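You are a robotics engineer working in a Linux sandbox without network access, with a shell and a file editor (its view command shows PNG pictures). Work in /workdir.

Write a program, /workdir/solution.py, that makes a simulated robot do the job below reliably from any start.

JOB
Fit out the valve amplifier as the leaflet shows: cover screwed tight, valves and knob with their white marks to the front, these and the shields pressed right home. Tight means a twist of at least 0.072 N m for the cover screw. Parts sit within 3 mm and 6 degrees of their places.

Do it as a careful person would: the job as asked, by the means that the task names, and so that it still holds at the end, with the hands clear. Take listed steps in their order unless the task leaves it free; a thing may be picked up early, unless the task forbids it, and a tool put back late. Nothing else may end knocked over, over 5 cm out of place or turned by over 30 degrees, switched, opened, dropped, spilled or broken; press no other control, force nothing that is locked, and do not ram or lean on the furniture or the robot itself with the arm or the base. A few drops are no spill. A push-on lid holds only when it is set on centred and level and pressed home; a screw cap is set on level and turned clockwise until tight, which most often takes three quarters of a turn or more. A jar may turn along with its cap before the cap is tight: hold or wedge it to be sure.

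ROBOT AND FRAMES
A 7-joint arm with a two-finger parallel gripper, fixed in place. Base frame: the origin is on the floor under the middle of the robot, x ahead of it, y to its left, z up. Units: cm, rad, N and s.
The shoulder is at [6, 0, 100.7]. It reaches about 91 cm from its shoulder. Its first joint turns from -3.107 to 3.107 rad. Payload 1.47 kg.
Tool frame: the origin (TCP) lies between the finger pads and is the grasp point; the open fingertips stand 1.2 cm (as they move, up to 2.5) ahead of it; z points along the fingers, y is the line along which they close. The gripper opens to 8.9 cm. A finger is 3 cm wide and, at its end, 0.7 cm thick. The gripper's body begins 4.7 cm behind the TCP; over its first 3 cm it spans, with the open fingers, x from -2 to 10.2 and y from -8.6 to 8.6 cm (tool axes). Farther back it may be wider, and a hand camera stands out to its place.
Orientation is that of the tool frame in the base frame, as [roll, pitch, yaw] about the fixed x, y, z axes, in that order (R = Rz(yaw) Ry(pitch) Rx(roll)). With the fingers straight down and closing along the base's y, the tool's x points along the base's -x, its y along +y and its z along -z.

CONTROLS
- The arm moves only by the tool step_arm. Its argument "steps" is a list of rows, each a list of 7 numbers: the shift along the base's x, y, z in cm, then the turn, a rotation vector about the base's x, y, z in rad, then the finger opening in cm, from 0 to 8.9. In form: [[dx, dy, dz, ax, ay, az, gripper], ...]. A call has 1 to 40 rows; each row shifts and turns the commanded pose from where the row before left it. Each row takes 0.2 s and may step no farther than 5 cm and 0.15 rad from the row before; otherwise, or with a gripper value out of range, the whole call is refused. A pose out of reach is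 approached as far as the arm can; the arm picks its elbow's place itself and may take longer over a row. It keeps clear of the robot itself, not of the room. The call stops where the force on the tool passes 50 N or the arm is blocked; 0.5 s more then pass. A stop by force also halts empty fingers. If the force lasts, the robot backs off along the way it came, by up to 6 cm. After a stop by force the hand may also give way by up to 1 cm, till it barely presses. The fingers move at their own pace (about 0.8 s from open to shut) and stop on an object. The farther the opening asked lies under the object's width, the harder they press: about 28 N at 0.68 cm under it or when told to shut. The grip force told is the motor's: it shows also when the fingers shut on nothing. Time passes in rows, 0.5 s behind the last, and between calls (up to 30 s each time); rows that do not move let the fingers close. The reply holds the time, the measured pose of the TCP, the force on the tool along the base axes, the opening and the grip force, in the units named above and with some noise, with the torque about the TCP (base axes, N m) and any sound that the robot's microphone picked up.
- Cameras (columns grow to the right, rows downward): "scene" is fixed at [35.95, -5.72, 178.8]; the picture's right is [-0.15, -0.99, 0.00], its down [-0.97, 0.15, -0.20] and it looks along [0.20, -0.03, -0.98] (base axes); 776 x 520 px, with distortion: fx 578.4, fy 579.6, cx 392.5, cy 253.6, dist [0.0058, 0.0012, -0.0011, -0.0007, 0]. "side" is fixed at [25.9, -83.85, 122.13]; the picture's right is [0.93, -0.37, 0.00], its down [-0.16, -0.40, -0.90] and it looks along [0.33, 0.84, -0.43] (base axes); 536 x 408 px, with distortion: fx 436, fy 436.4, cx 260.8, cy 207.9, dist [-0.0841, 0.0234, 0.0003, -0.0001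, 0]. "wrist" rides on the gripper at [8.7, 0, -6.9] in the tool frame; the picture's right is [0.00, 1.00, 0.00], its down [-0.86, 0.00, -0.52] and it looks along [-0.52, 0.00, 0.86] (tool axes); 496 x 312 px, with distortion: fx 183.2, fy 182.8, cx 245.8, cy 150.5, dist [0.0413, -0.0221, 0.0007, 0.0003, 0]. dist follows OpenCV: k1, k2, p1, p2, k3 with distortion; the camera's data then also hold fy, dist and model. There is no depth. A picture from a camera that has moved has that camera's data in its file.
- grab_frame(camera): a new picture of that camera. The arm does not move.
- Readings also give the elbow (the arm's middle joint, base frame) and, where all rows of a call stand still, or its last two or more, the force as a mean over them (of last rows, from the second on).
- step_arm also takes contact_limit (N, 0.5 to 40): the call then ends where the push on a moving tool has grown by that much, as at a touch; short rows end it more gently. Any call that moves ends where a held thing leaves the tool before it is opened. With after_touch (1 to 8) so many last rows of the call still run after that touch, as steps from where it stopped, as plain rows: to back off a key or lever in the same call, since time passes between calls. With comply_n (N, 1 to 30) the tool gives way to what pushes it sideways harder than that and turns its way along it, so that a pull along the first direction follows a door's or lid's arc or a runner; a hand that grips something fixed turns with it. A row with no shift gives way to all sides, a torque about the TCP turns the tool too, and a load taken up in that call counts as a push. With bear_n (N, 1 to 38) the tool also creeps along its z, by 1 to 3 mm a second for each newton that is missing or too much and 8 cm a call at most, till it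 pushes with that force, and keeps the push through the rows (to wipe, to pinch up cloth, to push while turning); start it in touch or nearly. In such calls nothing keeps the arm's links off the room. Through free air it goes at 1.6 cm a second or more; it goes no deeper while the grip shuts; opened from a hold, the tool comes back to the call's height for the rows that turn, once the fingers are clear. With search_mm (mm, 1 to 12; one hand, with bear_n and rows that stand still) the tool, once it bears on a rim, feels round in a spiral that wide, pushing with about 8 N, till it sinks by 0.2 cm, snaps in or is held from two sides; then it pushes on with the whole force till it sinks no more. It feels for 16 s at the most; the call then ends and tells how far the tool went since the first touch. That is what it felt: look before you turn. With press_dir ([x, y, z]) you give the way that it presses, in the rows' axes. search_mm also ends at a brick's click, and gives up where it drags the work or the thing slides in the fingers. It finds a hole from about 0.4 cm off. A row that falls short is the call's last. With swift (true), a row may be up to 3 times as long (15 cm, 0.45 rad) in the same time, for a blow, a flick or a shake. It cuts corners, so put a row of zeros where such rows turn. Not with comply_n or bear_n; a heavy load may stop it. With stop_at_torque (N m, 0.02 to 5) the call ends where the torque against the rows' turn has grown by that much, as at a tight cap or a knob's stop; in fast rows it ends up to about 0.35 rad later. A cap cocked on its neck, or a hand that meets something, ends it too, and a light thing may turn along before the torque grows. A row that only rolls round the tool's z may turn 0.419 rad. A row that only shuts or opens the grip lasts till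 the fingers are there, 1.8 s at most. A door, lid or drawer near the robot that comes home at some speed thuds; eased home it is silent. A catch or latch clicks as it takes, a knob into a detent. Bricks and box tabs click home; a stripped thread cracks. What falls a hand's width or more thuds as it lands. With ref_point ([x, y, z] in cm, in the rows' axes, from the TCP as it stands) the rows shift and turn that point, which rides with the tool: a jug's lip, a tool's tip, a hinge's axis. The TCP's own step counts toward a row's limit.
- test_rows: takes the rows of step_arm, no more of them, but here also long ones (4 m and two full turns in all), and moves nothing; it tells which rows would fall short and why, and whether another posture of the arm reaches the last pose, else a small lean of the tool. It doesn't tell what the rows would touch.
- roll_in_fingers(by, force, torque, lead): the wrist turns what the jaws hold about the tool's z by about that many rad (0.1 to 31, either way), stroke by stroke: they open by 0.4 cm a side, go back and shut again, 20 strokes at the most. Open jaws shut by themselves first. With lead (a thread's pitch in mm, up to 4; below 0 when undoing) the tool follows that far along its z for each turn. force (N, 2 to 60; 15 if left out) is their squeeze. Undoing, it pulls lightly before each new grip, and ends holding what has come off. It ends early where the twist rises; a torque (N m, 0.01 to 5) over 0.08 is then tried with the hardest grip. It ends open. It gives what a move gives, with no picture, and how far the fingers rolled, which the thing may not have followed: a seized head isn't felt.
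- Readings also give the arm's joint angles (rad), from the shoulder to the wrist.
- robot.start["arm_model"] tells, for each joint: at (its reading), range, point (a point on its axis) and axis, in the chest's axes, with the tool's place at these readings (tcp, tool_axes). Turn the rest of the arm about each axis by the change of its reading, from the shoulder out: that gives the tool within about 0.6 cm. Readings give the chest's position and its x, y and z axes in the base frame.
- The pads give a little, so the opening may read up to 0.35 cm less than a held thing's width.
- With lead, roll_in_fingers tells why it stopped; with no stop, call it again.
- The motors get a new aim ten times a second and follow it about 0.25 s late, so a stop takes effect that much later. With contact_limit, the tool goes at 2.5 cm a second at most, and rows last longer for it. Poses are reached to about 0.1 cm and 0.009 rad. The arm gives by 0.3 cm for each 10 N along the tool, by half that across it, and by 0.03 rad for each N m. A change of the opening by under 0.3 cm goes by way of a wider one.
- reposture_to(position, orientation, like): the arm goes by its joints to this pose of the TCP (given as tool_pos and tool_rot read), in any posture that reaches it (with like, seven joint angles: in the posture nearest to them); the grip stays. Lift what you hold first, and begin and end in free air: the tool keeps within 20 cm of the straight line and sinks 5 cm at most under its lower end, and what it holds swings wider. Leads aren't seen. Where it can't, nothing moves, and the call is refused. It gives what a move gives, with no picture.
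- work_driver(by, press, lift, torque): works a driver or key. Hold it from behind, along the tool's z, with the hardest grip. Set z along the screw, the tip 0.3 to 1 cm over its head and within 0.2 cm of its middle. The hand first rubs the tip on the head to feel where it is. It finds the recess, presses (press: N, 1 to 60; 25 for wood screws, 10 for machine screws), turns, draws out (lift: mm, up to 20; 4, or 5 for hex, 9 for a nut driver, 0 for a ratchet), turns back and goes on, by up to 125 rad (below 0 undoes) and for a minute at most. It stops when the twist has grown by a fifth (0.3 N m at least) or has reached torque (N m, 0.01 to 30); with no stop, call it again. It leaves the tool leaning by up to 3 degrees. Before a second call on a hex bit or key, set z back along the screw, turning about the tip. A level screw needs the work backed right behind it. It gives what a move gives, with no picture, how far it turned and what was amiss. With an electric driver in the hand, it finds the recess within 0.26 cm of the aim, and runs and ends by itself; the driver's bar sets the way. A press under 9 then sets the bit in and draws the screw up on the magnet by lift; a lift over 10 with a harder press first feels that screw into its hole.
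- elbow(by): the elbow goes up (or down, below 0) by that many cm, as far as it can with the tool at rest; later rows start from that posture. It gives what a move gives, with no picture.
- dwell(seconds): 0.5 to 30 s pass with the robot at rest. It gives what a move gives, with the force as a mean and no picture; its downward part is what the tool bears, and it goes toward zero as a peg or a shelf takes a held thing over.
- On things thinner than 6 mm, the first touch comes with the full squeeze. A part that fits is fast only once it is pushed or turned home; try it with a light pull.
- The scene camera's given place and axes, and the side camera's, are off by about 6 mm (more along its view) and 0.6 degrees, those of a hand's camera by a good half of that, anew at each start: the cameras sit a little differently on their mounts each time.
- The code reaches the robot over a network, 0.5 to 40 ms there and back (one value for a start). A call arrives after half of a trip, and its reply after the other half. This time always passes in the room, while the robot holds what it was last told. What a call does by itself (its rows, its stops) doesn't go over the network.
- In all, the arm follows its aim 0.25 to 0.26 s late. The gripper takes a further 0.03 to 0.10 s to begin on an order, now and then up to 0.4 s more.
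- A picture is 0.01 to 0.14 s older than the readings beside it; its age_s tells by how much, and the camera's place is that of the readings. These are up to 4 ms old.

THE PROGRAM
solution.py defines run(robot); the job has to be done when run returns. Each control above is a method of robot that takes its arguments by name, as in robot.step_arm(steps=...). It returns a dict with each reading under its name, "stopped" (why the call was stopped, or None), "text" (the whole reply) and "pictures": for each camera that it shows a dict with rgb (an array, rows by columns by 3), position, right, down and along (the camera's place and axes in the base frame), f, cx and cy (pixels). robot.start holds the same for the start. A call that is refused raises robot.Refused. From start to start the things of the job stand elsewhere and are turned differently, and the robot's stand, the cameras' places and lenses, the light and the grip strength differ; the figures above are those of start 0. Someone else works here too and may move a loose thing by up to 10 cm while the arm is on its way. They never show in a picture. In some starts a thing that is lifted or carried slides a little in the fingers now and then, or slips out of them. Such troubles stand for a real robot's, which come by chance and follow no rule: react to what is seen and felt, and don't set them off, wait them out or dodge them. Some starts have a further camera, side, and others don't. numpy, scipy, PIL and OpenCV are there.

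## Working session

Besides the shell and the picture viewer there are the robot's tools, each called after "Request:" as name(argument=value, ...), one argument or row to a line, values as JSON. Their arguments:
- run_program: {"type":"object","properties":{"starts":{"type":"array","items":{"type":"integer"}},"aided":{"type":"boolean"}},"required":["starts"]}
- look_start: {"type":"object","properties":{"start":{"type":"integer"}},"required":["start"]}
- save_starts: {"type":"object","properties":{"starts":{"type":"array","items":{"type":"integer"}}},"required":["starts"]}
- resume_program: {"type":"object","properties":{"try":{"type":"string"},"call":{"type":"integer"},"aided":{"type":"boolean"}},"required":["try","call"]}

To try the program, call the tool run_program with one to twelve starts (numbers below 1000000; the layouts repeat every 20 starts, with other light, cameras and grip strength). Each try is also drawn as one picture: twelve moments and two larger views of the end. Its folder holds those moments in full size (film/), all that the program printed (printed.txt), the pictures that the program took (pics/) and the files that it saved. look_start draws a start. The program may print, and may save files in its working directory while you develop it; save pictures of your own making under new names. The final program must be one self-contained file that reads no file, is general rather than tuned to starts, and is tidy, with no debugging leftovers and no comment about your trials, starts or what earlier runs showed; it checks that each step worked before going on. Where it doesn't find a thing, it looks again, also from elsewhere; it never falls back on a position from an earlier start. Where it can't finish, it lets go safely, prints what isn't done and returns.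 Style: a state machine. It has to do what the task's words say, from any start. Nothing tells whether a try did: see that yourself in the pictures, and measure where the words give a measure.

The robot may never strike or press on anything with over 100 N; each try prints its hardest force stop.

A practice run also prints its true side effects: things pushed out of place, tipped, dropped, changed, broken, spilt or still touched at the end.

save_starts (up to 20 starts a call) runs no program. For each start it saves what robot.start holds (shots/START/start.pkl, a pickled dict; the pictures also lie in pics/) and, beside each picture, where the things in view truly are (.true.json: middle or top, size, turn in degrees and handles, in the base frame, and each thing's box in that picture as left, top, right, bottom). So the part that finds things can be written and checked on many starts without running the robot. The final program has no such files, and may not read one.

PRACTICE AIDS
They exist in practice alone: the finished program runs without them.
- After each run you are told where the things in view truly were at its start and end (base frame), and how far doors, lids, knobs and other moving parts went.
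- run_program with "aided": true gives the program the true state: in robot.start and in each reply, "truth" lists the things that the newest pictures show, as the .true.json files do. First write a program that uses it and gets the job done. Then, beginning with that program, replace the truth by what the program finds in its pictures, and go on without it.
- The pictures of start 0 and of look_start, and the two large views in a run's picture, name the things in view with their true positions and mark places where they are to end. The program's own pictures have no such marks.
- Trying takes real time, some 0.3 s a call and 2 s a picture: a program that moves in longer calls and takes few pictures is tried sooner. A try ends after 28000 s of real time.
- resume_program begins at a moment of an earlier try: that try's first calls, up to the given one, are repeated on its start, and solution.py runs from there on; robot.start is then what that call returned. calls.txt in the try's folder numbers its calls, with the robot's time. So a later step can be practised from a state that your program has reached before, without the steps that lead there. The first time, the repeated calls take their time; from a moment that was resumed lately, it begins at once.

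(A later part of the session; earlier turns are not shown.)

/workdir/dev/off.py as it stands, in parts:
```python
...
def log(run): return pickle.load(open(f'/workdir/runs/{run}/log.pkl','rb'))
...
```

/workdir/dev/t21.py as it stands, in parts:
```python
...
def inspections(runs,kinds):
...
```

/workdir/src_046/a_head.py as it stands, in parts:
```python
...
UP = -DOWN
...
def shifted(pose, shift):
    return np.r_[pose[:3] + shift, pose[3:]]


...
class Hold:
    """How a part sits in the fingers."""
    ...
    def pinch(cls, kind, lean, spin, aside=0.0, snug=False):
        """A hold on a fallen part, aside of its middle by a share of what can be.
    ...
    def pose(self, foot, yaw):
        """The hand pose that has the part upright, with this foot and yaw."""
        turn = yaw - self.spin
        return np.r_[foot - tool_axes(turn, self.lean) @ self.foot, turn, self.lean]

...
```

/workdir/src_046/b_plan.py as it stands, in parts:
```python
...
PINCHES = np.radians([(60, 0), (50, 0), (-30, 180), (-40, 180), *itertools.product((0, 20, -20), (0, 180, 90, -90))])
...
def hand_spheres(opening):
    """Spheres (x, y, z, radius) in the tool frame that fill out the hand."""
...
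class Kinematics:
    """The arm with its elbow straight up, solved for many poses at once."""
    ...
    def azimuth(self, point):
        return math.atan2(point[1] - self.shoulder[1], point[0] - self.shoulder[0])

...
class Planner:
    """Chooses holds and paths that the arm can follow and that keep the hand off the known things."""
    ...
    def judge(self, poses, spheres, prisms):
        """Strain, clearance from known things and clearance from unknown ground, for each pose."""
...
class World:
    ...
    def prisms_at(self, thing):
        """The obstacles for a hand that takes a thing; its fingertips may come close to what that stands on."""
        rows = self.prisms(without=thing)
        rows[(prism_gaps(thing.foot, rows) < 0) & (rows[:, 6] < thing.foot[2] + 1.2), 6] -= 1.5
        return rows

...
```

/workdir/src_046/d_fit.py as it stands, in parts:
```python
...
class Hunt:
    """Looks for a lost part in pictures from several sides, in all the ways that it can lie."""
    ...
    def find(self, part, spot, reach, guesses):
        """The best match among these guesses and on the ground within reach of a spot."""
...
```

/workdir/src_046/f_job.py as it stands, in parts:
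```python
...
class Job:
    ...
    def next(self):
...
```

```bash
cd /workdir; grep -vE '^      #[0-9]+ foot' runs/047_start3/trace.txt | cut -c1-200 | head -90
```

```text
#0 t=0.0 survey cover
    [('stand', [74.4, -25.0], 0.64), ('other stand', [62.8, 43.1], 0.64), ('rack', [64.8, 22.8], np.float64(0.71)), ('cover', [54.9, -27.6], 0.75), ('shield', [44.2, -26.0], 0.79), ('shield', [48.5, -
#2 t=2.3 calibrate cover
   mount [-0.088, -0.187, -0.645, -0.0, -0.001, 0.0]
    chassis [53.78 -3.03 73.01] s=1.00 err [-0.02 -0.03  0.01] yaw -0.0 tilt 0
    [('stand', [73.4, -24.5], 0.64), ('other stand', [62.7, 43.4], 0.64), ('rack', [64.4, 23.1], np.float64(0.71)), ('cover', [53.9, -26.9], 0.75), ('shield', [43.2, -25.2], 0.8), ('shield', [47.4, -3
#8 t=20.1 sweep cover
    [('stand', [73.4, -24.5], 0.64), ('other stand', [62.7, 43.4], 0.64), ('rack', [64.4, 23.1], np.float64(0.71)), ('cover', [53.9, -26.8], 0.73), ('shield', [43.2, -25.2], 0.79), ('shield', [47.4, -
#11 t=32.7 locate cover
    cover [ 53.87 -26.81  73.01] s=0.77 err [-0.03 -0.01  0.01] yaw -0.5 tilt 0
   hold [0.  0.  4.2] lean 0.0 spin -180.0
#13 t=35.9 approach cover
    cover [ 53.93 -26.79  73.01] s=0.81 err [0.03 0.01 0.01] yaw -0.6 tilt 0
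#15 t=42.4 grasp cover
   hold [-0.03  0.    4.23] lean 0.0 spin -180.0
#21 t=50.3 carry cover
   hold [-0.06  0.    4.22] lean 0.1 spin -180.0
   in hand cover [60.45 -2.98 85.86] s=0.00 err [-0.05  0.02  0.06] yaw 0.2 tilt 0
   fit chassis [53.77 -3.01 73.01] s=0.78 err [-0.03 -0.01  0.01] yaw -0.1 tilt 0
#23 t=55.7 set_down cover
#39 t=72.6 release cover
#41 t=75.0 check cover
   RESULT cover [60.38 -3.04 78.81] s=0.00 err [-0.02  0.06  0.01] yaw -0.0 tilt 0
#42 t=75.0 locate right screw
    screw [ 64.37 -33.16  74.61] s=0.71 err [-0.03  0.04  0.01] yaw 0.0 tilt 0
   hold [0. 0. 4.] lean 0.0 spin -20.0
#46 t=80.7 approach right screw
    screw [ 64.23 -33.09  74.61] s=0.72 err [-0.17  0.11  0.01] yaw 0.0 tilt 0
#48 t=85.8 grasp right screw
   hold [ 0.03 -0.    4.01] lean 0.0 spin -20.0
#54 t=92.8 carry right screw
      #55 step_arm {} t=97.0 p=[54.33, -15.25, 88.21] F=[0.4, 1.0, 2.0] gap=0.03 gf=17.6 ['stopped in row 19: the held thing left the tool; the commanded pose is now the measured on']
carry: the screw is not in the fingers
#55 t=97.0 recover right screw
#57 t=99.3 seek right screw
  SEEK lost [ 54.64 -19.05  88.51] spots [array([ 50.32, -21.09,  73.01]), array([ 54.64, -19.05,  73.01]), array([70.15, -9.61, 73.01])] true [[62.2, -30.3, 75.6], [50.4, -20.9, 74.0]]
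#59 t=102.6 inspect right screw
  INSPECT spot [ 50.32 -21.09  73.01] 1.35 -> lying screw [ 51.37 -19.77  73.01] yaw 9 s=1.8 err [ 0.97  1.13 -0.67] tilt 180 yaw -18.0 cpu 0.3
#67 t=118.5 inspect right screw
  INSPECT spot [ 54.64 -19.05  73.01] 2.7 -> lying screw [ 53.23 -16.23  78.81] yaw 4 s=2.8 err [2.83 4.67 5.13] tilt 180 yaw -18.0 cpu 0.5
#78 t=135.4 inspect right screw
  INSPECT spot [70.15 -9.61 73.01] 1.35 -> lying screw [ 70.1  -10.78  73.01] yaw 67 s=4.9 err [ 7.9  19.52 -2.27] tilt 0 yaw -143.0 cpu 2.9
   hold [0.  0.  2.8] lean 0.0 spin 180.0
#88 t=162.5 grasp right screw
   hold [ 0.02 -0.    2.83] lean 0.0 spin 180.0
#93 t=169.6 tumble right screw
      #95 step_arm {'contact_limit': 3.0} t=178.1 p=[53.91, -26.66, 76.17] F=[1.1, -0.2, -0.3] gap=0.6 gf=21.8 ['stopped in row 14: the force on the tool changed by as much as was asked; the commanded
#98 t=182.0 inspect right screw
  INSPECT spot [ 53.93 -26.79  73.01] 3.5 -> lying screw [ 54.36 -27.7   73.01] yaw -54 s=3.4 err [ 3.96 -6.8  -0.67] tilt 180 yaw -18.0 cpu 2.1
   hold [0.  0.  2.8] lean 0.0 spin 0.0
#107 t=204.1 grasp right screw
   hold [-0.02 -0.    2.9 ] lean 0.0 spin 0.0
#113 t=211.8 tumble right screw
      #114 step_arm {} t=216.1 p=[54.19, -27.52, 79.86] F=[-0.1, 0.2, -2.3] gap=0.01 gf=17.5 ['stopped in row 18: the held thing left the tool; the commanded pose is now the measured on']
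tumble: the lying screw is not in the fingers
#114 t=216.1 recover right screw
#117 t=221.5 seek right screw
  SEEK lost [ 54.38 -27.74  79.99] spots [array([ 56.97, -14.61,  78.81]), array([ 54.38, -27.74,  73.01]), array([ 55.71, -16.45,  78.81]), array([54.94, -8.32, 78.81])] true [[62.2, -30.3, 75.6], [5
#120 t=225.8 inspect right screw
  INSPECT spot [ 56.97 -14.61  78.81] 1.35 -> lying screw [ 58.17 -13.19  84.01] yaw -90 s=3.2 err [ 7.77  7.71 10.33] tilt 180 yaw -18.0 cpu 0.9
   hold [-0.94  0.    3.63] lean 50.0 spin 0.0
#129 t=248.1 grasp right screw
grasp: the lying screw is not in the fingers
#133 t=252.2 recover right screw
#136 t=256.2 seek right screw
  SEEK lost [ 58.17 -13.19  84.01] spots [array([ 57.25, -14.64,  78.81]), array([ 58.17, -13.19,  84.01]), array([54.94, -8.32, 78.81]), array([ 55.71, -16.45,  78.81])] true [[62.2, -30.3, 75.6], [5
#140 t=262.9 inspect right screw
  INSPECT spot [ 57.25 -14.64  78.81] 1.35 -> lying screw [ 57.92 -14.38  84.01] yaw 96 s=3.2 err [ 7.52  6.52 10.33] tilt 180 yaw -18.0 cpu 0.6
   hold [-1.36  0.    3.34] lean 60.0 spin 0.0
#149 t=281.6 grasp right screw
grasp: the lying screw is not in the fingers
#152 t=285.1 recover right screw
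#155 t=288.9 seek right screw
  SEEK lost [ 57.92 -14.38  84.01] spots [array([ 57.25, -14.64,  78.81]), array([ 57.92, -14.38,  84.01]), array([54.94, -8.32, 78.81]), array([ 55.99, -16.48,  78.81]), array([55.62, -6.21, 78.81])]
#159 t=296.4 inspect right screw
  INSPECT spot [ 57.25 -14.64  78.81] 1.35 -> lying screw [ 57.77 -13.2   84.01] yaw -95 s=2.9 err [ 7.37  7.7  10.33] tilt 180 yaw -18.0 cpu 0.3
#167 t=311.5 inspect right screw
  INSPECT spot [ 57.92 -14.38  84.01] 2.7 -> lying screw [ 58.   -13.23  84.01] yaw 88 s=3.9 err [ 7.6   7.67 10.33] tilt 180 yaw -18.0 cpu 1.5
   hold [ 0.01 -0.    3.71] lean -30.0 spin 180.0
#180 t=336.7 grasp right screw
grasp: the lying screw is not in the fingers
#185 t=341.5 recover right screw
#188 t=345.1 seek right screw
  SEEK lost [ 58.   -13.23  84.01] spots [array([54.94, -8.32, 78.81]), array([ 58.  , -13.23,  84.01]), array([ 57.25, -14.64,  78.81]), array([ 55.99, -16.48,  78.81]), array([55.62, -6.21, 78.81])]
#192 t=352.2 inspect right screw
  INSPECT spot [54.94 -8.32 78.81] 1.35 -> lying screw [55.84 -7.87 78.81] yaw 92 s=2.7 err [ 5.44 13.03  5.13] tilt 180 yaw -18.0 cpu 0.4
#200 t=366.9 inspect right screw
  INSPECT spot [ 58.   -13.23  84.01] 2.7 -> lying screw [ 58.37 -15.55  84.01] yaw 89 s=3.1 err [ 7.97  5.35 10.33] tilt 180 yaw -18.0 cpu 1.3
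   hold [ 0.01 -0.    3.71] lean -30.0 spin 180.0
#211 t=383.6 grasp right screw
```

View /workdir/runs/047_start3/film.png

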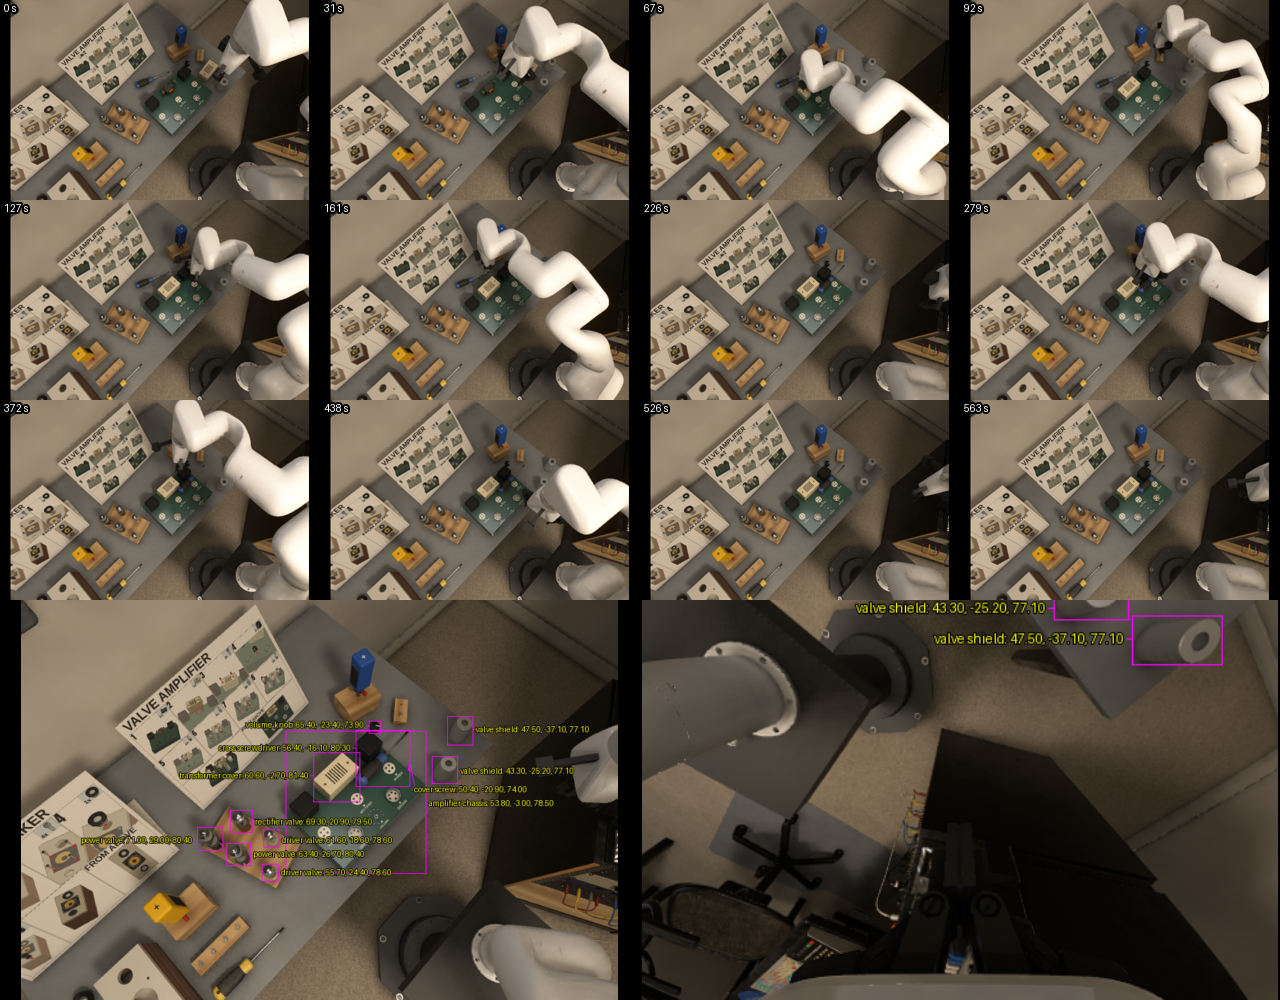

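```bash
cd /workdir; grep -vE '^      #[0-9]+ foot' runs/047_start222/trace.txt | cut -c1-220 | sed -n '/locate knob/,$p' | head -48; for s in 216 218; do echo == $s; sed -n '/locate cover/,/check cover/p' runs/047_start$s/trace.txt | cut -c1-200 | head -50; done
```

```text
#148 t=275.0 locate knob
    knob [81.92 -7.73 73.01] s=0.75 err [-0.08  0.07  0.01] yaw 1.8 tilt 0
   hold [0.7  0.   3.37] lean 13.0 spin -50.0
#150 t=277.4 approach knob
    knob [81.93 -7.81 73.01] s=0.76 err [-0.07 -0.01  0.01] yaw 0.1 tilt 0
#152 t=281.0 grasp knob
   hold [0.72 0.   3.35] lean 13.0 spin -50.0
#158 t=290.0 carry knob
      #159 step_arm {} t=292.8 p=[73.34, -0.15, 89.31] F=[0.5, 0.1, 1.0] gap=1.81 gf=0.1 ['stopped in row 12: the held thing left the tool; the commanded pose is now the measured on']
carry: the knob is not in the fingers
#159 t=292.8 recover knob
#161 t=294.9 seek knob
  SEEK lost [77.86 -3.84 87.86] spots [array([82.61, -9.76, 73.01]), array([77.86, -3.84, 73.01]), array([ 78.99, -10.13,  73.01])] true [[82.3, -9.3, 74.3]]
#165 t=300.2 inspect knob
  INSPECT spot [82.61 -9.76 73.01] 4.199999999999999 -> lying knob [82.36 -9.26 73.01] yaw 92 s=14.0 err [0.06 0.04 0.06] tilt 86 yaw 179.0 cpu 1.0
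inspect: the hand has no room at the lying knob
#173 t=317.4 recover knob
#175 t=320.1 seek knob
  SEEK lost [82.36 -9.26 73.01] spots [array([82.39, -9.77, 73.01]), array([82.36, -9.26, 73.01]), array([ 78.78, -10.14,  73.01]), array([86.04, -9.39, 73.01])] true [[82.3, -9.3, 74.3]]
#177 t=323.8 inspect knob
  INSPECT spot [82.39 -9.77 73.01] 4.199999999999999 -> lying knob [82.39 -9.27 73.01] yaw 91 s=13.2 err [0.09 0.03 0.06] tilt 86 yaw 179.0 cpu 0.9
inspect: the hand has no room at the lying knob
#185 t=339.7 recover knob
#187 t=342.7 seek knob
  SEEK lost [82.39 -9.27 73.01] spots [array([82.61, -9.76, 73.01]), array([82.39, -9.27, 73.01]), array([ 78.99, -10.13,  73.01]), array([86.25, -9.38, 73.01])] true [[82.3, -9.3, 74.3]]
#189 t=347.1 inspect knob
  INSPECT spot [82.61 -9.76 73.01] 4.199999999999999 -> lying knob [82.36 -9.21 73.01] yaw 91 s=9.7 err [0.06 0.09 0.06] tilt 86 yaw 179.0 cpu 1.1
inspect: the hand has no room at the lying knob
#197 t=367.9 recover knob
#199 t=370.0 seek knob
  SEEK lost [82.36 -9.21 73.01] spots [array([82.61, -9.76, 73.01]), array([82.36, -9.21, 73.01]), array([ 78.99, -10.13,  73.01]), array([86.25, -9.38, 73.01]), array([ 80.34, -12.31,  80.01])] true [[82.3, -9.3, 74.3]]
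#204 t=377.7 inspect knob
  INSPECT spot [82.61 -9.76 73.01] 4.199999999999999 -> lying knob [82.41 -9.19 73.01] yaw 90 s=10.8 err [0.11 0.11 0.06] tilt 86 yaw 179.0 cpu 1.0
inspect: the hand has no room at the lying knob
#212 t=396.7 recover knob
#214 t=399.4 seek knob
  SEEK lost [82.41 -9.19 73.01] spots [array([82.61, -9.76, 73.01]), array([82.41, -9.19, 73.01]), array([ 78.99, -10.13,  73.01]), array([86.25, -9.38, 73.01]), array([ 80.34, -12.31,  80.01])] true [[82.3, -9.3, 74.3]]
#217 t=405.6 inspect knob
  INSPECT spot [82.61 -9.76 73.01] 4.199999999999999 -> lying knob [82.41 -9.21 73.01] yaw 92 s=13.9 err [0.11 0.09 0.06] tilt 86 yaw 179.0 cpu 1.0
inspect: the hand has no room at the lying knob
#225 t=424.0 recover knob
#227 t=426.9 seek knob
  SEEK lost [82.41 -9.21 73.01] spots [array([82.61, -9.76, 73.01]), array([82.41, -9.21, 73.01]), array([ 78.99, -10.13,  73.01]), array([86.25, -9.38, 73.01]), array([ 80.34, -12.31,  80.01]), array([83.67, -6.36, 73.0
#231 t=435.5 inspect knob
  INSPECT spot [82.61 -9.76 73.01] 4.199999999999999 -> lying knob [82.41 -9.16 73.01] yaw 90 s=8.9 err [0.11 0.14 0.06] tilt 86 yaw 179.0 cpu 1.1
inspect: the hand has no room at the lying knob
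#239 t=459.2 recover knob
#241 t=461.4 seek knob
== 216
#11 t=23.0 locate cover
    cover [ 61.22 -26.96  73.08] s=0.79 err [-0.08 -0.06  0.08] yaw -1.1 tilt 0
   hold [3.  0.  4.2] lean 0.0 spin -180.0
#13 t=33.4 approach cover
    cover [ 61.21 -26.94  73.08] s=0.85 err [-0.09 -0.04  0.08] yaw -0.7 tilt 0
#15 t=36.5 grasp cover
   hold [ 2.95 -0.    4.21] lean 0.0 spin -180.0
#21 t=44.9 carry cover
   hold [2.03 0.   3.57] lean -2.4 spin -180.0
   in hand cover [65.3   2.06 85.84] s=0.00 err [0.   5.26 1.14] yaw -0.1 tilt 9
   fit chassis [58.79  2.06 73.08] s=0.80 err [-0.01  0.06  0.08] yaw -0.4 tilt 0
#25 t=54.7 set_down cover
      #26 foot [-0.04 -0.12  5.63] line [-0.5, -0.3, -0.5] Mz=0.03 gap=5.6 ['stopped in row 4: the force on the tool ']
set_down: the cover does not come down on the deck
#26 t=58.4 recover cover
#29 t=61.2 carry cover
   hold [-3.17  0.    4.15] lean -1.9 spin -180.0
   in hand cover [65.43  1.89 86.09] s=0.00 err [ 0.03 -0.01  0.19] yaw -0.4 tilt 1
   fit chassis [58.8   1.98 73.08] s=0.74 err [ 0.   -0.02  0.08] yaw -0.4 tilt 0
#35 t=75.5 set_down cover
      #36 foot [-0.1   0.12  5.35] line [-0.2, -0.1, -0.9] Mz=0.02 gap=5.6 
      #38 foot [0.05 0.06 0.35] line [-0.9, -0.4, -1.2] Mz=0.0 gap=5.6 
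      #40 foot [-0.02 -0.04  0.11] line [-0.2, 0.6, 0.3] Mz=-0.02 gap=5.6 ['stopped in row 5: the force on the tool ']
#51 t=92.4 release cover
#53 t=94.6 check cover
== 218
#10 t=22.8 locate cover
    cover [ 59.26 -22.73  73.1 ] s=0.82 err [-0.04 -0.13  0.1 ] yaw 0.5 tilt 0
   hold [0.  0.  4.2] lean 0.0 spin -180.0
#12 t=34.0 approach cover
    cover [ 59.19 -22.63  73.1 ] s=0.83 err [-0.11 -0.03  0.1 ] yaw 0.2 tilt 0
#14 t=37.5 grasp cover
      #16 step_arm {'contact_limit': 4.0} t=41.2 p=[59.2, -22.69, 79.92] F=[-0.9, 0.3, 1.8] gap=7.42 gf=0.0 ['stopped in row 12: the force on the tool changed by as much as was asked; the commanded po
grasp: the hand touched something on its way to the cover
#16 t=41.2 recover cover
#19 t=46.4 locate cover
    cover [ 63.63 -19.87  73.1 ] s=0.83 err [ 0.03 -0.07  0.1 ] yaw 0.2 tilt 0
   hold [1.  0.  4.2] lean 0.0 spin -180.0
#21 t=48.2 approach cover
    cover [ 63.57 -19.84  73.1 ] s=0.85 err [-0.03 -0.04  0.1 ] yaw -0.3 tilt 0
#23 t=51.2 grasp cover
   hold [ 1.08 -0.    4.24] lean 0.0 spin -180.0
#29 t=59.3 carry cover
   hold [ 1.   -0.    4.25] lean -0.3 spin -180.0
   in hand cover [65.42  2.   85.87] s=0.00 err [0.02 0.1  0.07] yaw 0.2 tilt 0
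   fit chassis [58.84  1.83 73.1 ] s=0.63 err [ 0.04 -0.17  0.1 ] yaw -0.3 tilt 0
#31 t=64.5 set_down cover
      #32 foot [0.01 0.1  5.6 ] line [-0.2, -0.5, -0.4] Mz=-0.03 gap=5.61 
      #35 foot [ 0.05 -0.1   0.43] line [0.4, 0.3, 0.6] Mz=0.0 gap=5.61 ['stopped in row 13: the force on the tool']
set_down: the cover does not come down on the deck
#35 t=72.1 recover cover
#38 t=78.3 carry cover
   hold [0.69 0.   5.06] lean 5.7 spin -180.0
   in hand cover [65.41  1.97 85.89] s=0.00 err [ 0.01 -0.13  0.19] yaw 0.2 tilt 0
   fit chassis [58.78  1.88 73.1 ] s=0.73 err [-0.02 -0.12  0.1 ] yaw 0.1 tilt 0
#42 t=88.4 set_down cover
      #43 foot [-0.03 -0.1   5.52] line [0.3, -0.8, -0.9] Mz=-0.01 gap=5.61 
      #45 foot [0.03 0.07 0.39] line [0.0, 0.1, -1.5] Mz=0.04 gap=5.61 
      #47 foot [0.06 0.07 0.09] line [-0.6, 0.8, 0.0] Mz=-0.01 gap=5.61 ['stopped in row 6: the force on the tool ']
#54 t=102.4 release cover
#56 t=104.8 check cover
```

View /workdir/runs/047_start222/film.png

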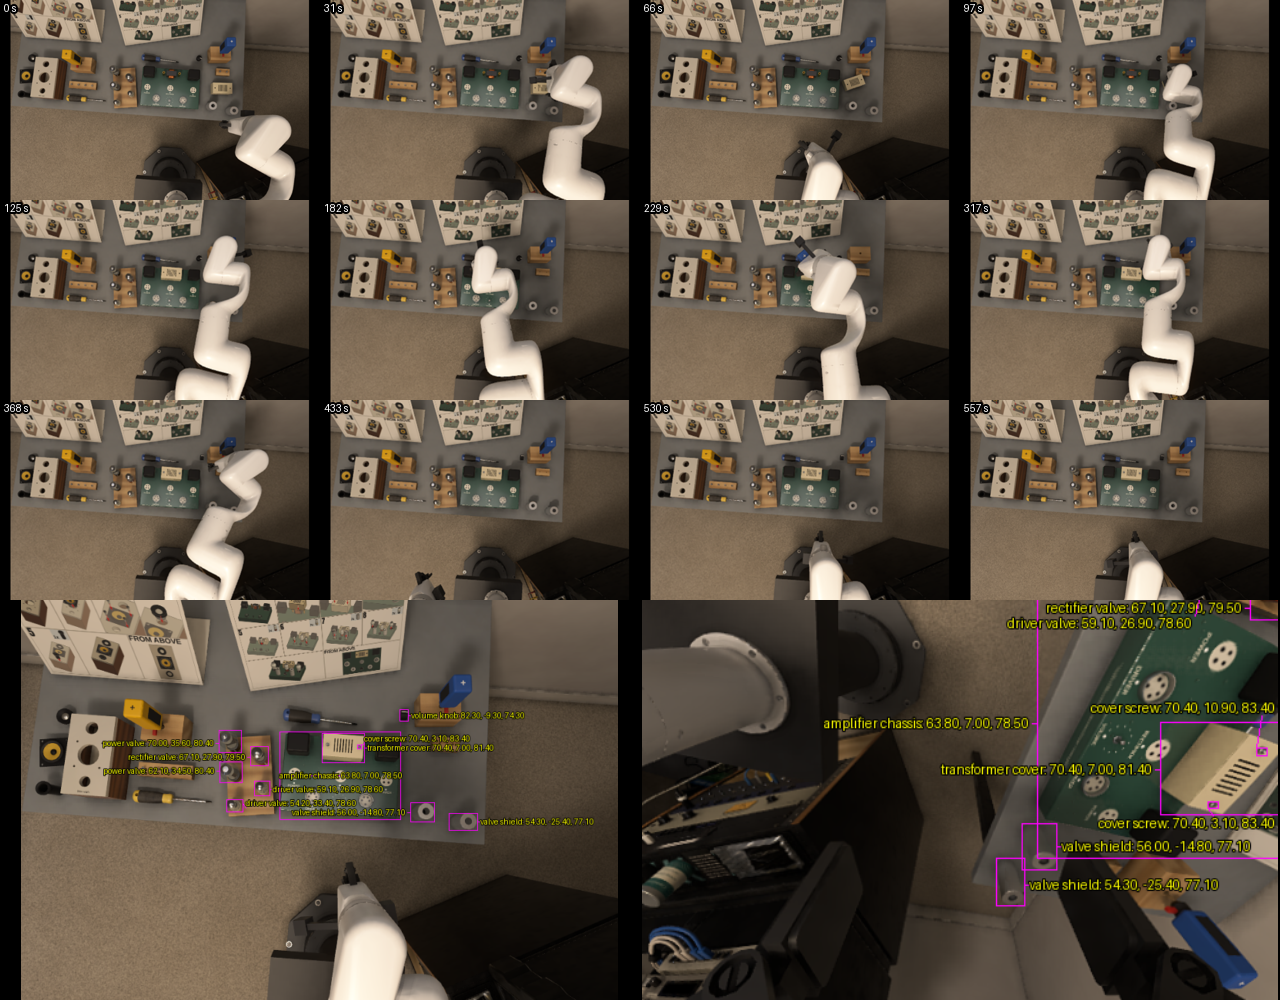

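```bash
cd /workdir; cat dev/off.py; cat /tmp/t.py; sed -n 1,40p dev/t21.py
```

```text
# offline helpers: all sources in this namespace, logs as pictures
import pickle, sys, glob, os
os.environ['OMP_NUM_THREADS']='1'
_src=''.join(open(p).read() for p in sorted(glob.glob('/workdir/src/[a-z]_*.py'))); open('/tmp/sol_cat.py','w').write(_src)
exec(compile(_src,'/tmp/sol_cat.py','exec'))
np.set_printoptions(precision=2, suppress=True, linewidth=200)
NAMES = {'amplifier chassis': 'chassis', 'transformer cover': 'cover', 'cover screw': 'screw', 'volume knob': 'knob', 'rectifier valve': 'rectifier', 'driver valve': 'driver', 'power valve': 'power', 'valve shield': 'shield', 'valve rack': 'rack', 'cover screw block': 'block', 'blue screwdriver block': 'stand', 'electric cross screwdriver': 'tool'}
def log(run): return pickle.load(open(f'/workdir/runs/{run}/log.pkl','rb'))
class FakeArm(Arm):
    def __init__(s,e): s.note(e['reply']); s.opening=s.gap
class FakeRobot:
    def __init__(s,e): s.e=e
    def grab_frame(s,camera): return {'pictures':{camera:s.e['pic']}}
def restore(e,first=None):
    w=World(); w.chassis=e['chassis'] and Thing(**e['chassis']); w.loose=[Thing(**t) for t in e['loose'] if t['kind'] in KINDS]; w.visited=e.get('visited',[]); w.emptied=set(e['emptied']); w.fitted=[p for p in PLACES if p.name in e['fitted']]
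    arm=FakeArm(e); eyes=Eyes(FakeRobot(e),arm,w); eyes.mount=e['mount']; 
    if e['cam']=='scene' and isinstance(e['corr'],tuple): eyes.first=Picture(first or e['pic'],e['pic']['position']); eyes.first.place,eyes.first.axes=e['corr']
    return w,arm,eyes,(eyes.hand() if e['cam']=='wrist' else eyes.fixed())
def trues(e,kind):
    out=[]
    for x in e['truth']:
        if NAMES.get(x['name'])==kind:
            h={'chassis':11.0,'tool':30.6}.get(kind,KINDS[kind].height)
            out.append(Thing(kind,np.array([*x['centre'][:2],x['centre'][2]-h/2]),wrap(math.radians(x['yaw']+{'chassis':90,'knob':-90}.get(kind,0))),x['tilt']))
    return out
def true_near(e,kind,at): return min(trues(e,kind),key=lambda t:math.dist(t.foot,at),default=None)
def crop(P,point,h,size=240,img=None):
    im=cv2.getRectSubPix(P.rgb if img is None else img,(2*h,2*h),tuple(map(float,P.project(point))))
    return cv2.resize(im,(size,size),interpolation=cv2.INTER_CUBIC)
def save(name,img): cv2.imwrite(f'/workdir/v/{name}.png',np.ascontiguousarray(img[...,::-1]))
def world_of(e):
    w=World(); w.chassis=Thing(**e['chassis']); w.loose=[Thing(**t) for t in e['loose']]; w.visited=list(e['visited']); w.emptied=set(e['emptied']); w.fitted=[p for p in PLACES if p.name in e['fitted']]
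    return w
exec(open('dev/t21.py').read().split("if __name__")[0])
for run,kind,n0 in (('046_start166','shield',458),('046_start174','shield',717),('046_start160','cover',33),('046_start172','cover',26),('046_start166','knob',79),('045_start178','shield',234)):
    r=next(r for r in inspections([run],[kind]) if r[1]>=n0)
    _,n,kind,w,Ps,spot,reach,x=r; f=Hunt(Ps,w).find(kind,spot,reach,[])
    pl=Planner(Kinematics(log(run)['start']),w); pr=w.prisms_at(f); t0=time.time(); c,h,p=pl.choose_pinch(f); print(run,f.kind,f.foot,round(math.degrees(f.yaw)),round(c,1),h,round(time.time()-t0,1))
    if h:
        g=h.pose(p.foot,p.yaw); st,gap,unk,_=pl.judge(np.array([shifted(g,UP*z) for z in (0,1.5,3,5,8)]),hand_spheres(h.opening),pr); print('   gap',gap)
    print('   near',[(t.kind,t.foot) for t in w.loose if math.dist(t.foot,f.foot)<9])
# t21.py RUN.. : inspections of the logs, hunted again
exec(open('dev/off.py').read())
import time
def centre(t): return t.foot+UP*KINDS[t.kind].height/2
def draw(P,t,im,c,h,size,col):
    own=np.array(Outline(t.kind,(P.place-t.foot)@rot_z(t.yaw)).strokes)[:,1]
    for p in P.project(t.foot+own@rot_z(t.yaw).T): cv2.circle(im,tuple(np.round((p-P.project(c)+h)*size/2/h).astype(int)),1,col,-1)
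def inspections(runs,kinds):
    for run in runs:
        groups={}
        for e in log(run)['log']:
            if e['state']=='inspect': groups.setdefault(e['spot'][0],[]).append(e)
        for n,es in groups.items():
            kind=next(p.kind for p in PLACES if p.name==es[0]['step'][1])
            if kind not in kinds or len(es)<2: continue
            R=[restore(e) for e in es]; _,spot,reach=es[0]['spot']
            T=[x for e in es for x in e['truth'] if NAMES.get(x['name'])==kind]
            x=min(T,key=lambda x:math.dist(x['centre'],spot),default=None)
            yield run,n,kind,R[0][0],[r[3] for r in R],spot,reach,x
if __name__=='__main__':
    rows=[]; runs=[os.path.basename(r) for a in sys.argv[2:] for r in sorted(glob.glob(f'runs/{a}*'))]
    for run,n,kind,w,Ps,spot,reach,x in inspections(runs,sys.argv[1].split(',')):
        H=Hunt(Ps,w); f=H.find(kind,spot,reach,[t for t in w.seats(kind) if math.dist(t.foot[:2],spot[:2])<reach+2])
        alts={}
        for k in WAYS[kind]:
            feet=w.ground(f.foot+square(1.0,9)); g=H.best(k,feet,np.arange(0,math.pi,H.yaw_step(k,0.3)))
            alts[k]=[round(H.polish(replace(g,yaw=g.yaw+fl),0.3).score,1) for fl in (0,math.pi)]
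        print(run,n,f.kind,round(f.score,1),x and ((centre(f)-x['centre']).round(1),x['tilt']),list(alts.values()))
        h={'cover':55,'shield':45,'knob':22,'screw':14}[kind]; ims=[]
        for P in Ps:
            im=crop(P,centre(f),h,190); im=np.clip(im*(100/max(np.median(im),40)),0,255).astype(np.uint8); draw(P,f,im,centre(f),h,190,(255,0,0)); ims.append(im)
        cv2.putText(ims[0],f'{run[-3:]}.{n} {f.kind}',(2,12),0,0.4,(255,255,0)); rows.append(np.hstack(ims+[0*ims[0]]*(4-len(ims))))
    rows=rows[:12]+[0*rows[0]]*(len(rows[:12])%2)
    save('insp',np.vstack([np.hstack(rows[i:i+2]) for i in range(0,len(rows),2)]))
```

```bash
cd /workdir; cat > /tmp/t2.py <<'E'
exec(open('dev/t21.py').read().split("if __name__")[0])
for run,kind,n0 in (('047_start222','knob',0),('046_start160','cover',33),('046_start172','cover',26),('046_start166','knob',79)):
    r=next(r for r in inspections([run],[kind]) if r[1]>=n0)
    _,n,kind,w,Ps,spot,reach,x=r; f=Hunt(Ps,w).find(kind,spot,reach,[])
    pl=Planner(Kinematics(log(run)['start']),w); pr=w.prisms_at(f)
    print(run,f.kind,f.foot,round(math.degrees(f.yaw)),'r',math.dist(f.foot[:2],pl.kin.shoulder[:2]),'az',math.degrees(pl.kin.azimuth(f.foot)))
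    print('   chassis',w.chassis.foot,'near',[(t.kind,t.foot,round(math.degrees(t.yaw))) for t in w.loose if math.dist(t.foot,f.foot)<14])
    for lean,spin in PINCHES:
        h=Hold.pinch(f.kind,lean,spin,0,True); g=h.pose(f.foot,f.yaw)
        if h.width>8.3: continue
        st,gap,unk,_=pl.judge(np.array([shifted(g,UP*z) for z in (0,3,8)]),hand_spheres(h.opening),pr); print('  ',round(math.degrees(lean)),round(math.degrees(spin)),'strain',st,'gap',gap)
E
python3 /tmp/t2.py
```

```text
047_start222 lying knob [82.36 -9.26 73.01] 92 r 76.93234264079915 az -6.926588912772535
   chassis [63.78  7.   73.01] near [('stand', array([ 83.38, -17.55,  73.01]), 94), ('block', array([ 74.88, -20.82,  73.01]), 90)]
   60 0 strain [6.35 6.22 6.09] gap [-3.88 -3.88 -3.88]
   50 0 strain [5.7  5.61 5.57] gap [-3.9 -3.9 -3.9]
   -30 180 strain [4.44 4.43 4.53] gap [-4.92 -4.92 -4.  ]
   -40 180 strain [5.05 5.01 5.05] gap [-3.7 -3.7 -3.7]
   0 0 strain [2.98 3.   3.15] gap [0.04 0.04 0.04]
   0 180 strain [2.98 3.   3.15] gap [-3.24 -3.24 -3.24]
   0 90 strain [2.98 3.   3.15] gap [-2.39 -0.67 -0.41]
   0 -90 strain [2.98 3.   3.15] gap [-2.39 -0.67 -0.41]
   20 0 strain [3.8  3.81 3.94] gap [-4.93 -4.93 -3.39]
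   20 180 strain [2.63 2.63 2.75] gap [-1.01 -1.01 -1.01]
   20 90 strain [0.12 0.   0.  ] gap [-2.32 -0.43  0.14]
   20 -90 strain [6.84 6.88 7.05] gap [-2.36 -0.49 -0.49]
   -20 0 strain [2.63 2.63 2.75] gap [1.56 1.56 2.87]
   -20 180 strain [3.8  3.81 3.94] gap [-4.93 -4.93 -2.58]
   -20 90 strain [6.84 6.88 7.05] gap [-2.36 -0.49 -0.49]
   -20 -90 strain [1.33 1.35 1.38] gap [-2.32 -0.43  0.14]
046_start160 cover on its side [ 49.21 -33.21  72.95] 65 r 54.488898638904665 az -37.54024591686137
   chassis [53.77 -8.02 72.95] near [('shield', array([ 44.08, -31.21,  72.95]), 0), ('shield', array([ 45.72, -41.49,  72.95]), 0), ('block', array([ 62.11, -38.54,  72.95]), 75), ('knob', array([ 52.88, -27.74,  72.95]), -145)]
   60 0 strain [0. 0. 0.] gap [-1.87  0.45  3.34]
   50 0 strain [0. 0. 0.] gap [-0.98  0.5   3.28]
   -30 180 strain [0. 0. 0.] gap [0.4  0.8  3.53]
   -40 180 strain [0. 0. 0.] gap [-0.23  0.62  3.35]
   0 0 strain [0. 0. 0.] gap [-1.03 -0.31  4.13]
   0 180 strain [0. 0. 0.] gap [-1.03 -0.31  4.13]
   20 0 strain [0. 0. 0.] gap [-1.21 -0.26  3.84]
   20 180 strain [0. 0. 0.] gap [-1.11 -0.37  3.87]
   -20 0 strain [0. 0. 0.] gap [-1.11 -0.37  3.87]
   -20 180 strain [0. 0. 0.] gap [-1.21 -0.26  3.84]
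046_start172 cover on its side [ 55.08 -32.48  72.94] -96 r 58.846852748836355 az -33.49660189128322
   chassis [58.75 -8.03 72.94] near [('shield', array([ 51.4 , -34.36,  72.94]), 0), ('shield', array([ 50.43, -27.11,  72.94]), 0), ('block', array([ 59.65, -41.74,  72.94]), 72)]
   60 0 strain [0.29 0.24 0.15] gap [-1.84 -1.23  2.95]
   50 0 strain [0.06 0.   0.  ] gap [-1.96 -1.18  2.71]
   -30 180 strain [0. 0. 0.] gap [-2.24 -0.97  2.44]
   -40 180 strain [0. 0. 0.] gap [-2.72 -1.08  2.54]
   0 0 strain [0. 0. 0.] gap [-1.66 -0.88  4.12]
   0 180 strain [0. 0. 0.] gap [-1.66 -0.88  4.12]
   20 0 strain [0. 0. 0.] gap [-1.08 -0.48  4.02]
   20 180 strain [0. 0. 0.] gap [-2.4  -1.17  3.83]
   -20 0 strain [0. 0. 0.] gap [-2.4  -1.17  3.83]
   -20 180 strain [0. 0. 0.] gap [-1.08 -0.48  4.02]
046_start166 lying knob [ 41.53 -29.92  72.94] -88 r 46.43562854257787 az -40.098901206361816
   chassis [ 43.83 -12.99  72.94] near [('shield', array([ 37.57, -32.85,  72.94]), 0)]
   60 0 strain [1.07 0.98 0.82] gap [-3.89 -1.5   0.77]
   50 0 strain [0.96 0.83 0.58] gap [-3.05 -1.15  1.39]
   -30 180 strain [0.74 0.66 0.44] gap [-2.45 -1.14  1.87]
   -40 180 strain [0.72 0.52 0.17] gap [-4.57 -1.57  1.8 ]
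   0 0 strain [0.44 0.18 0.  ] gap [-0.87 -0.62  0.42]
   0 180 strain [0.44 0.18 0.  ] gap [-0.87 -0.62  0.42]
   0 90 strain [0.44 0.18 0.  ] gap [-1.97 -0.6   0.87]
   0 -90 strain [0.44 0.18 0.  ] gap [-1.97 -0.6   0.87]
   20 0 strain [1.04 0.87 0.49] gap [-1.24 -0.99  1.22]
   20 180 strain [0.39 0.32 0.22] gap [-2.86 -1.66  0.5 ]
   20 90 strain [0.57 0.51 0.42] gap [-2.03 -0.59  1.57]
   20 -90 strain [1.2  1.03 0.66] gap [-1.92 -1.06  0.87]
   -20 0 strain [0. 0. 0.] gap [-2.86 -1.66  0.5 ]
   -20 180 strain [1.04 0.87 0.49] gap [-1.24 -0.99  1.22]
   -20 90 strain [1.2  1.03 0.66] gap [-1.92 -1.06  0.87]
   -20 -90 strain [0. 0. 0.] gap [-2.03 -0.59  1.57]
```

```bash
cd /workdir; ls -ld --time-style=full-iso runs/047_start5 runs/047_start218 | awk '{print $7,$9}'; cat dev/t19.py; grep -l "SEEK" runs/*/trace.txt | xargs grep -c "inspect .* screw" | grep -v ":0"; cat dev/x14.py; cat dev/xlib.py
```

```text
08:25:53.439279873 runs/047_start218
08:24:40.751276807 runs/047_start5
__name__='x'; exec(open('dev/t14.py').read())
edge_evidence=evidence
OPT=dict(k=1.2,sat=0.1,ring=0.85,sur=1.0,bright=0.5,edge=0.0,speck=1.0,reach=1.2)
for a in sys.argv[2:]: k,v=a.split('='); OPT[k]=float(v)
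def specks(P,dist):
    if not hasattr(P,'specks'):
        sm=cv2.GaussianBlur(P.rgb,(0,0),0.6); res=features(sm)-features(cv2.medianBlur(sm,2*round(OPT['k']*183/dist)+1))
        odd=np.linalg.norm(res*np.float32([1,0.7,0.4]),axis=2); odd=odd**2/(odd**2+OPT['sat']**2); b=np.maximum(res[...,0],0); b=b/(b+0.3)
        P.specks=np.dstack([odd,b])
    return P.specks
def evidence(P,kind,feet,yaw):
    _,foot,axes=own_frame(kind); R=rot_z(yaw); foot=R@foot; axis=R@axes[:,2]; mid=feet.mean(0)
    sight=unit(mid+foot+axis-P.place); side=unit(np.cross(sight,axis)); up=np.cross(side,sight)
    head=foot+1.8*axis; ring=circle(1.0,10)[:,:2]@[up,side]
    shank=foot+np.outer([0.2,0.5,0.8,1.1],axis)
    heads=np.r_[[head],head+0.25*ring[::2]]
    sur=np.r_[head+OPT['ring']*ring[[0,1,2,3,7,8,9]],shank[[0,2]]+(OPT['ring']-0.3)*side,shank[[0,2]]-(OPT['ring']-0.3)*side,foot-(OPT['ring']-0.3)*up+np.outer([-0.4,0,0.4],side)]
    pts=feet[:,None]+np.r_[heads,shank,sur]; px=P.project(pts); v=cv2.remap(specks(P,P.dist_),px,None,cv2.INTER_LINEAR); ok=cv2.remap(P.free,px,None,cv2.INTER_NEAREST).all(1)
    h,s,o=v[:,:6,0].mean(1),v[:,6:10,0].mean(1),v[:,10:,0].mean(1)
    return OPT['speck']*ok*(0.5*h+0.5*s-OPT['sur']*o+OPT['bright']*(v[:,:6,1].mean(1)-v[:,10:,1].mean(1)))*10+(OPT['edge']*edge_evidence(P,kind,feet,yaw) if OPT['edge'] else 0)
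rows=[]; out=[]
def local(H,w,prisms,at):
    feet=at+square(OPT['reach'],round(OPT['reach']/0.075)+1); feet[:,2]=ground(w,feet,prisms)
    G=[H.best('screw',feet,[0.0]),H.best('lying screw',feet,np.arange(0,6.28,0.2))]
    return sorted((H.polish(g,(0.06,0.03)) for g in G),key=lambda t:-t.score)
for c in cases:
    if c['kind']!='screw' or not c['near']: continue
    w,Ps=pics(c,'near'); prisms=w.prisms(); H=Hunt(Ps,prisms); true=np.array(c['true']['centre'])
    for P in Ps: P.dist_=np.linalg.norm(P.place-true)
    G=local(H,w,prisms,true+(0.3,-0.2,0)); g=G[0]
    F=[local(H,w,prisms,true+o)[0].score for o in ((4,0,0),(-4,0,0),(0,4,0),(0,-4,0))] if sys.argv[1]=='v' else []
    ok=(g.kind=='screw')==(c['true']['tilt']<10); out.append(round(math.dist(centre(g)[:2],true[:2]),2) if ok else 9)
    if sys.argv[1]=='v': print(c['run'],c['case'],'tilt',c['true']['tilt'],g.kind,round(g.score,1),'other',round(G[1].score,1),(centre(g)-true).round(2),'false',np.round(F,1))
    ims=[crop(P,true,16,130) for P in Ps]+[np.zeros((130,130,3),np.uint8)]*(3-len(Ps))
    ims=[np.clip(i*(110/max(np.median(i),25)),0,255).astype(np.uint8) for i in ims]
    _,foot,axes=own_frame(g.kind); R=rot_z(g.yaw)
    for P,im in zip(Ps,ims):
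        for z,col in ((0,(255,0,0)),(1.8,(0,255,0))):
            cv2.circle(im,tuple(np.round((P.project(g.foot+R@(foot+z*axes[:,2]))-P.project(true)+16)*130/32).astype(int)),2,col,-1)
    cv2.putText(ims[0],f"{c['run'][-3:]}.{c['case']} t{c['true']['tilt']} {g.kind[:1]}",(2,12),0,0.4,(255,255,0)); rows.append(np.hstack(ims))
while len(rows)%4: rows.append(0*rows[0])
save('near',np.vstack([np.hstack(rows[i:i+4]) for i in range(0,len(rows),4)])); print(sys.argv[2:],out)
runs/047_start3/trace.txt:17
# lay each part down on free ground on purpose and let the job recover
def experiment(spy, job):
    arm = job.arm; rng = np.random.default_rng(int(abs(spy.start['pictures']['scene']['position'][0] * 1000)))
    done, carry, give_up = set(), job.carry, job.give_up
    def dropping():
        kind = job.place.kind
        if job.place not in done and kind in DROP:
            done.add(job.place); spy.state = 'drop'; shut = arm.opening
            sp = np.r_[hand_spheres(arm.gap), job.hold.spheres()]; w = job.world
            spots = [w.ground(np.array(w.visited[:1]))[0]] + [w.chassis.point(-3, v, DECK) for v in (-3.5, 3.5)] * (kind != 'cover' and rng.random() < 0.4)
            spot = spots[-1 - int(rng.integers(2)) * (len(spots) > 1)]
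            side = kind == 'cover' and rng.random() < 0.6
            tilt = 0.0 if side else job.hold.lean + math.radians({'cover': 72, 'knob': 66, 'shield': 55, 'screw': 50}[kind])
            poses = []
            for yaw in np.arange(-2.4, 2.5, 0.2):
                A = tool_axes(job.kin.azimuth(spot) + yaw, tilt); low = (sp[:, :3] @ A[2] - sp[:, 3]).min()
                mid = A @ (job.hold.foot + job.hold.top()) / 2
                poses.append([np.r_[spot - mid * [1, 1, 0] + UP * (0.8 - low + 2.0 * side), job.kin.azimuth(spot) + yaw, tilt]])
            c = job.planner.cost(np.array(poses), sp, w.prisms()) + 3 * rng.random(len(poses))
            job.go(poses[np.argmin(c)][0]); back = arm.pose
            if side:
                lever = arm.axes @ (job.hold.foot + job.hold.top()) / 2; best = None
                for sgn in (1, -1):
                    R = Rotation.from_rotvec(arm.axes[:, 0] * sgn * 1.0); cs = arm.position + lever + R.apply(sp[:, :3] @ arm.axes.T - lever)
                    pr = w.prisms(); a, b = prism_gaps(cs, pr), cs[:, 2, None] - pr[:, 6]
                    g = (np.maximum(a, b).min(1) - sp[:, 3]).min(); best = max(best or (g, sgn), (g, sgn))
                arm.step([np.r_[0, 0, 0, arm.axes[:, 0] * best[1] * 0.1]] * 9, ref_point=lever.tolist(), contact_limit=5.0)
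            arm.fingers(KINDS[kind].width + 2.5); job.holding = False
            job.rise_to(w.bench + 22); p = back; p[:3] = arm.position; p[4] = 0.3; arm.line(p, pace=2)
            arm.fingers(shut); job.holding = True; job.check_grip(spot)
        return carry()
    def skip():
        print('SKIPPED', job.place.name)
        if job.holding: return give_up()
        job.lost = None; job.astray = False; job.rise_to(job.world.bench + 22); return job.step_done()
    job.carry, job.give_up = dropping, skip
    job.TRIES = 6
    job.run()


def truths(robot, *names, cam='wrist'):
    T = robot.grab_frame(camera=cam)['truth']
    return [x for x in T if NAMES.get(x['name']) in names]
def show(T):
    return [(x['name'][-6:], x['centre'], x['yaw'], x['tilt']) for x in T]
def say(arm, tag=''):
    d = arm.reply
    extra = [l for l in d['text'].split('\n') if l.split(':')[0] not in ('t', 'tool_pos', 'tool_rot', 'force', 'mean force', 'moment', 'finger_gap', 'gripper_force', 'joint angles', 'elbow', 'chest position', 'chest axes', "joints allow a turn about the tool's z of")]
    print(tag, f"t={d['t']} p={d['tool_pos']} F={d.get('mean force', d['force'])} gap={d['finger_gap']}", [e[:60] for e in extra])
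```

```bash
cd /workdir; sed -n 1,95p src/c_see.py
```

```text
# ----------------------------------------------------------------------------------------------------- vision

GREY, BLACK, WHITE, STEEL = (105, 104, 102), (22, 22, 22), (215, 215, 215), (175, 175, 175)
CREAM, WOOD, GREEN, COPPER = (190, 178, 138), (175, 128, 78), (72, 102, 88), (175, 95, 45)
TO_FEATURES = np.array([[1 / 3, 1 / 3, 1 / 3], [0.8, 0.0, -0.8], [-0.8, 1.6, -0.8]], np.float32)
TOOL_COLOURS = {'stand': (28, 62, 150), 'other stand': (200, 150, 20)}
# Radii of a valve's base at its side, foot and neck, and radius and height of the rim of its silvered cap.
VALVE_LOOKS = {'rectifier': (1.66, 1.58, 1.48, 1.25, 10.5), 'driver': (1.51, 1.47, 1.42, 1.02, 8.72),
               'power': (1.64, 1.55, 1.45, 1.36, 12.18)}
SLOTS = np.arange(-3, 4) * 0.7
WALL = 0.2              # thickness of the cover
TOOL_SKIRT = 11.5       # height of the lower edge of the screwdriver's body over its tip


def features(rgb):
    """Log brightness, warmth and greenness: exposure and colour cast only shift them."""
    return cv2.transform(np.log(np.asarray(rgb, np.float32) + 12.0), TO_FEATURES)


class Picture:
    """A camera's picture with its place, which a mount correction (shift and turn in its own axes) amends."""

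    def __init__(self, data, place, mount=np.zeros(6)):
        self.rgb = np.asarray(data['rgb'])
        self.focal = np.array([data['f'], data.get('fy', data['f'])])
        self.centre = np.array([data['cx'], data['cy']])
        self.dist = np.array(data.get('dist', np.zeros(5)), float)
        self.given = (np.array(place, float), np.array([data['right'], data['down'], data['along']], float).T)
        self.remount(mount)
        self.features = features(self.rgb)
        sharp, mean = (cv2.GaussianBlur(self.rgb.astype(np.float32), (0, 0), blur) for blur in (0.6, 3.0))
        self.slopes = [cv2.transform(cv2.Sobel(sharp, -1, *order, scale=1 / 8) / (mean + 12.0), TO_FEATURES)
                       for order in ((1, 0), (0, 1))]
        self.free = np.ones(self.rgb.shape[:2], np.uint8)

    def remount(self, mount):
        place, axes = self.given
        self.place = place + axes @ mount[:3]
        self.axes = axes @ Rotation.from_rotvec(mount[3:]).as_matrix()

    def project(self, points, precision=np.float32):
        """Pixels of points; those that the lens cannot show fall outside the picture."""
        local = (np.asarray(points, float) - self.place) @ self.axes
        depth = np.maximum(local[..., 2], 1e-3)
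        x, y = local[..., 0] / depth, local[..., 1] / depth
        r2, (k1, k2, p1, p2) = x * x + y * y, self.dist[:4]
        gain = 1 + r2 * (k1 + k2 * r2)
        pixels = np.stack([x * gain + 2 * p1 * x * y + p2 * (r2 + 2 * x * x),
                           y * gain + p1 * (r2 + 2 * y * y) + 2 * p2 * x * y], -1) * self.focal + self.centre
        return np.where((r2 < 2.9)[..., None], pixels, -50.0).astype(precision)

    def on_level(self, pixel, z):
        """The point at height z that a pixel shows."""
        matrix = np.array([[self.focal[0], 0, self.centre[0]], [0, self.focal[1], self.centre[1]], [0, 0, 1.0]])
        ray = self.axes @ np.r_[cv2.undistortPoints(np.array([[pixel]], float), matrix, self.dist).ravel(), 1.0]
        return self.place + ray * (z - self.place[2]) / ray[2]

    def mask_out(self, centres, radii):
        """Mark what these spheres of the robot hide."""
        for centre, radius in zip(centres, radii):
            sight = unit(centre - self.place)
            side = unit(np.cross(sight, self.axes[:, 1]))
            rim = self.project([centre + radius * (math.cos(a) * side + math.sin(a) * np.cross(sight, side))
                                for a in np.arange(0, 2 * math.pi, 0.4)])
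            rim = rim[rim[:, 0] != -50.0]
            if len(rim) > 2:
                cv2.fillConvexPoly(self.free, np.round(rim).astype(np.int32), 0)

    def mask_thing(self, thing, margin):
        """Mark what a thing hides, and a margin round it."""
        shape = KINDS[thing.kind]
        u, v = np.add(shape.half, shape.radius + margin)
        corners = self.project([thing.point(*corner) for corner in itertools.product((-u, u), (-v, v), (0.0, shape.height))])
        cv2.fillConvexPoly(self.free, cv2.convexHull(np.round(corners).astype(np.int32)), 0)

    def edges(self):
        return np.sqrt(sum((slope ** 2).sum(2) for slope in self.slopes))

    def sample(self, image, points):
        """Values of an image at points, which are arranged in rows and columns."""
        return cv2.remap(image, self.project(points), None, cv2.INTER_LINEAR)

    def shows(self, points):
        pixels = self.project(np.reshape(points, (1, -1, 3)))
        return cv2.remap(self.free, pixels, None, cv2.INTER_NEAREST).reshape(np.shape(points)[:-1]) > 0

    def plan(self, centre, half, step):
        """The level plane through centre seen from above: columns along x, rows along y; and where it is in view."""
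        ticks = np.arange(-round(half / step), round(half / step) + 1) * step
        points = centre + np.stack([*np.meshgrid(ticks, ticks), np.zeros((len(ticks),) * 2)], -1)
        pixels = self.project(points)
        blur = 0.45 * step * self.focal[0] / np.linalg.norm(centre - self.place)
        image = cv2.GaussianBlur(self.features, (0, 0), blur) if blur > 0.5 else self.features
```

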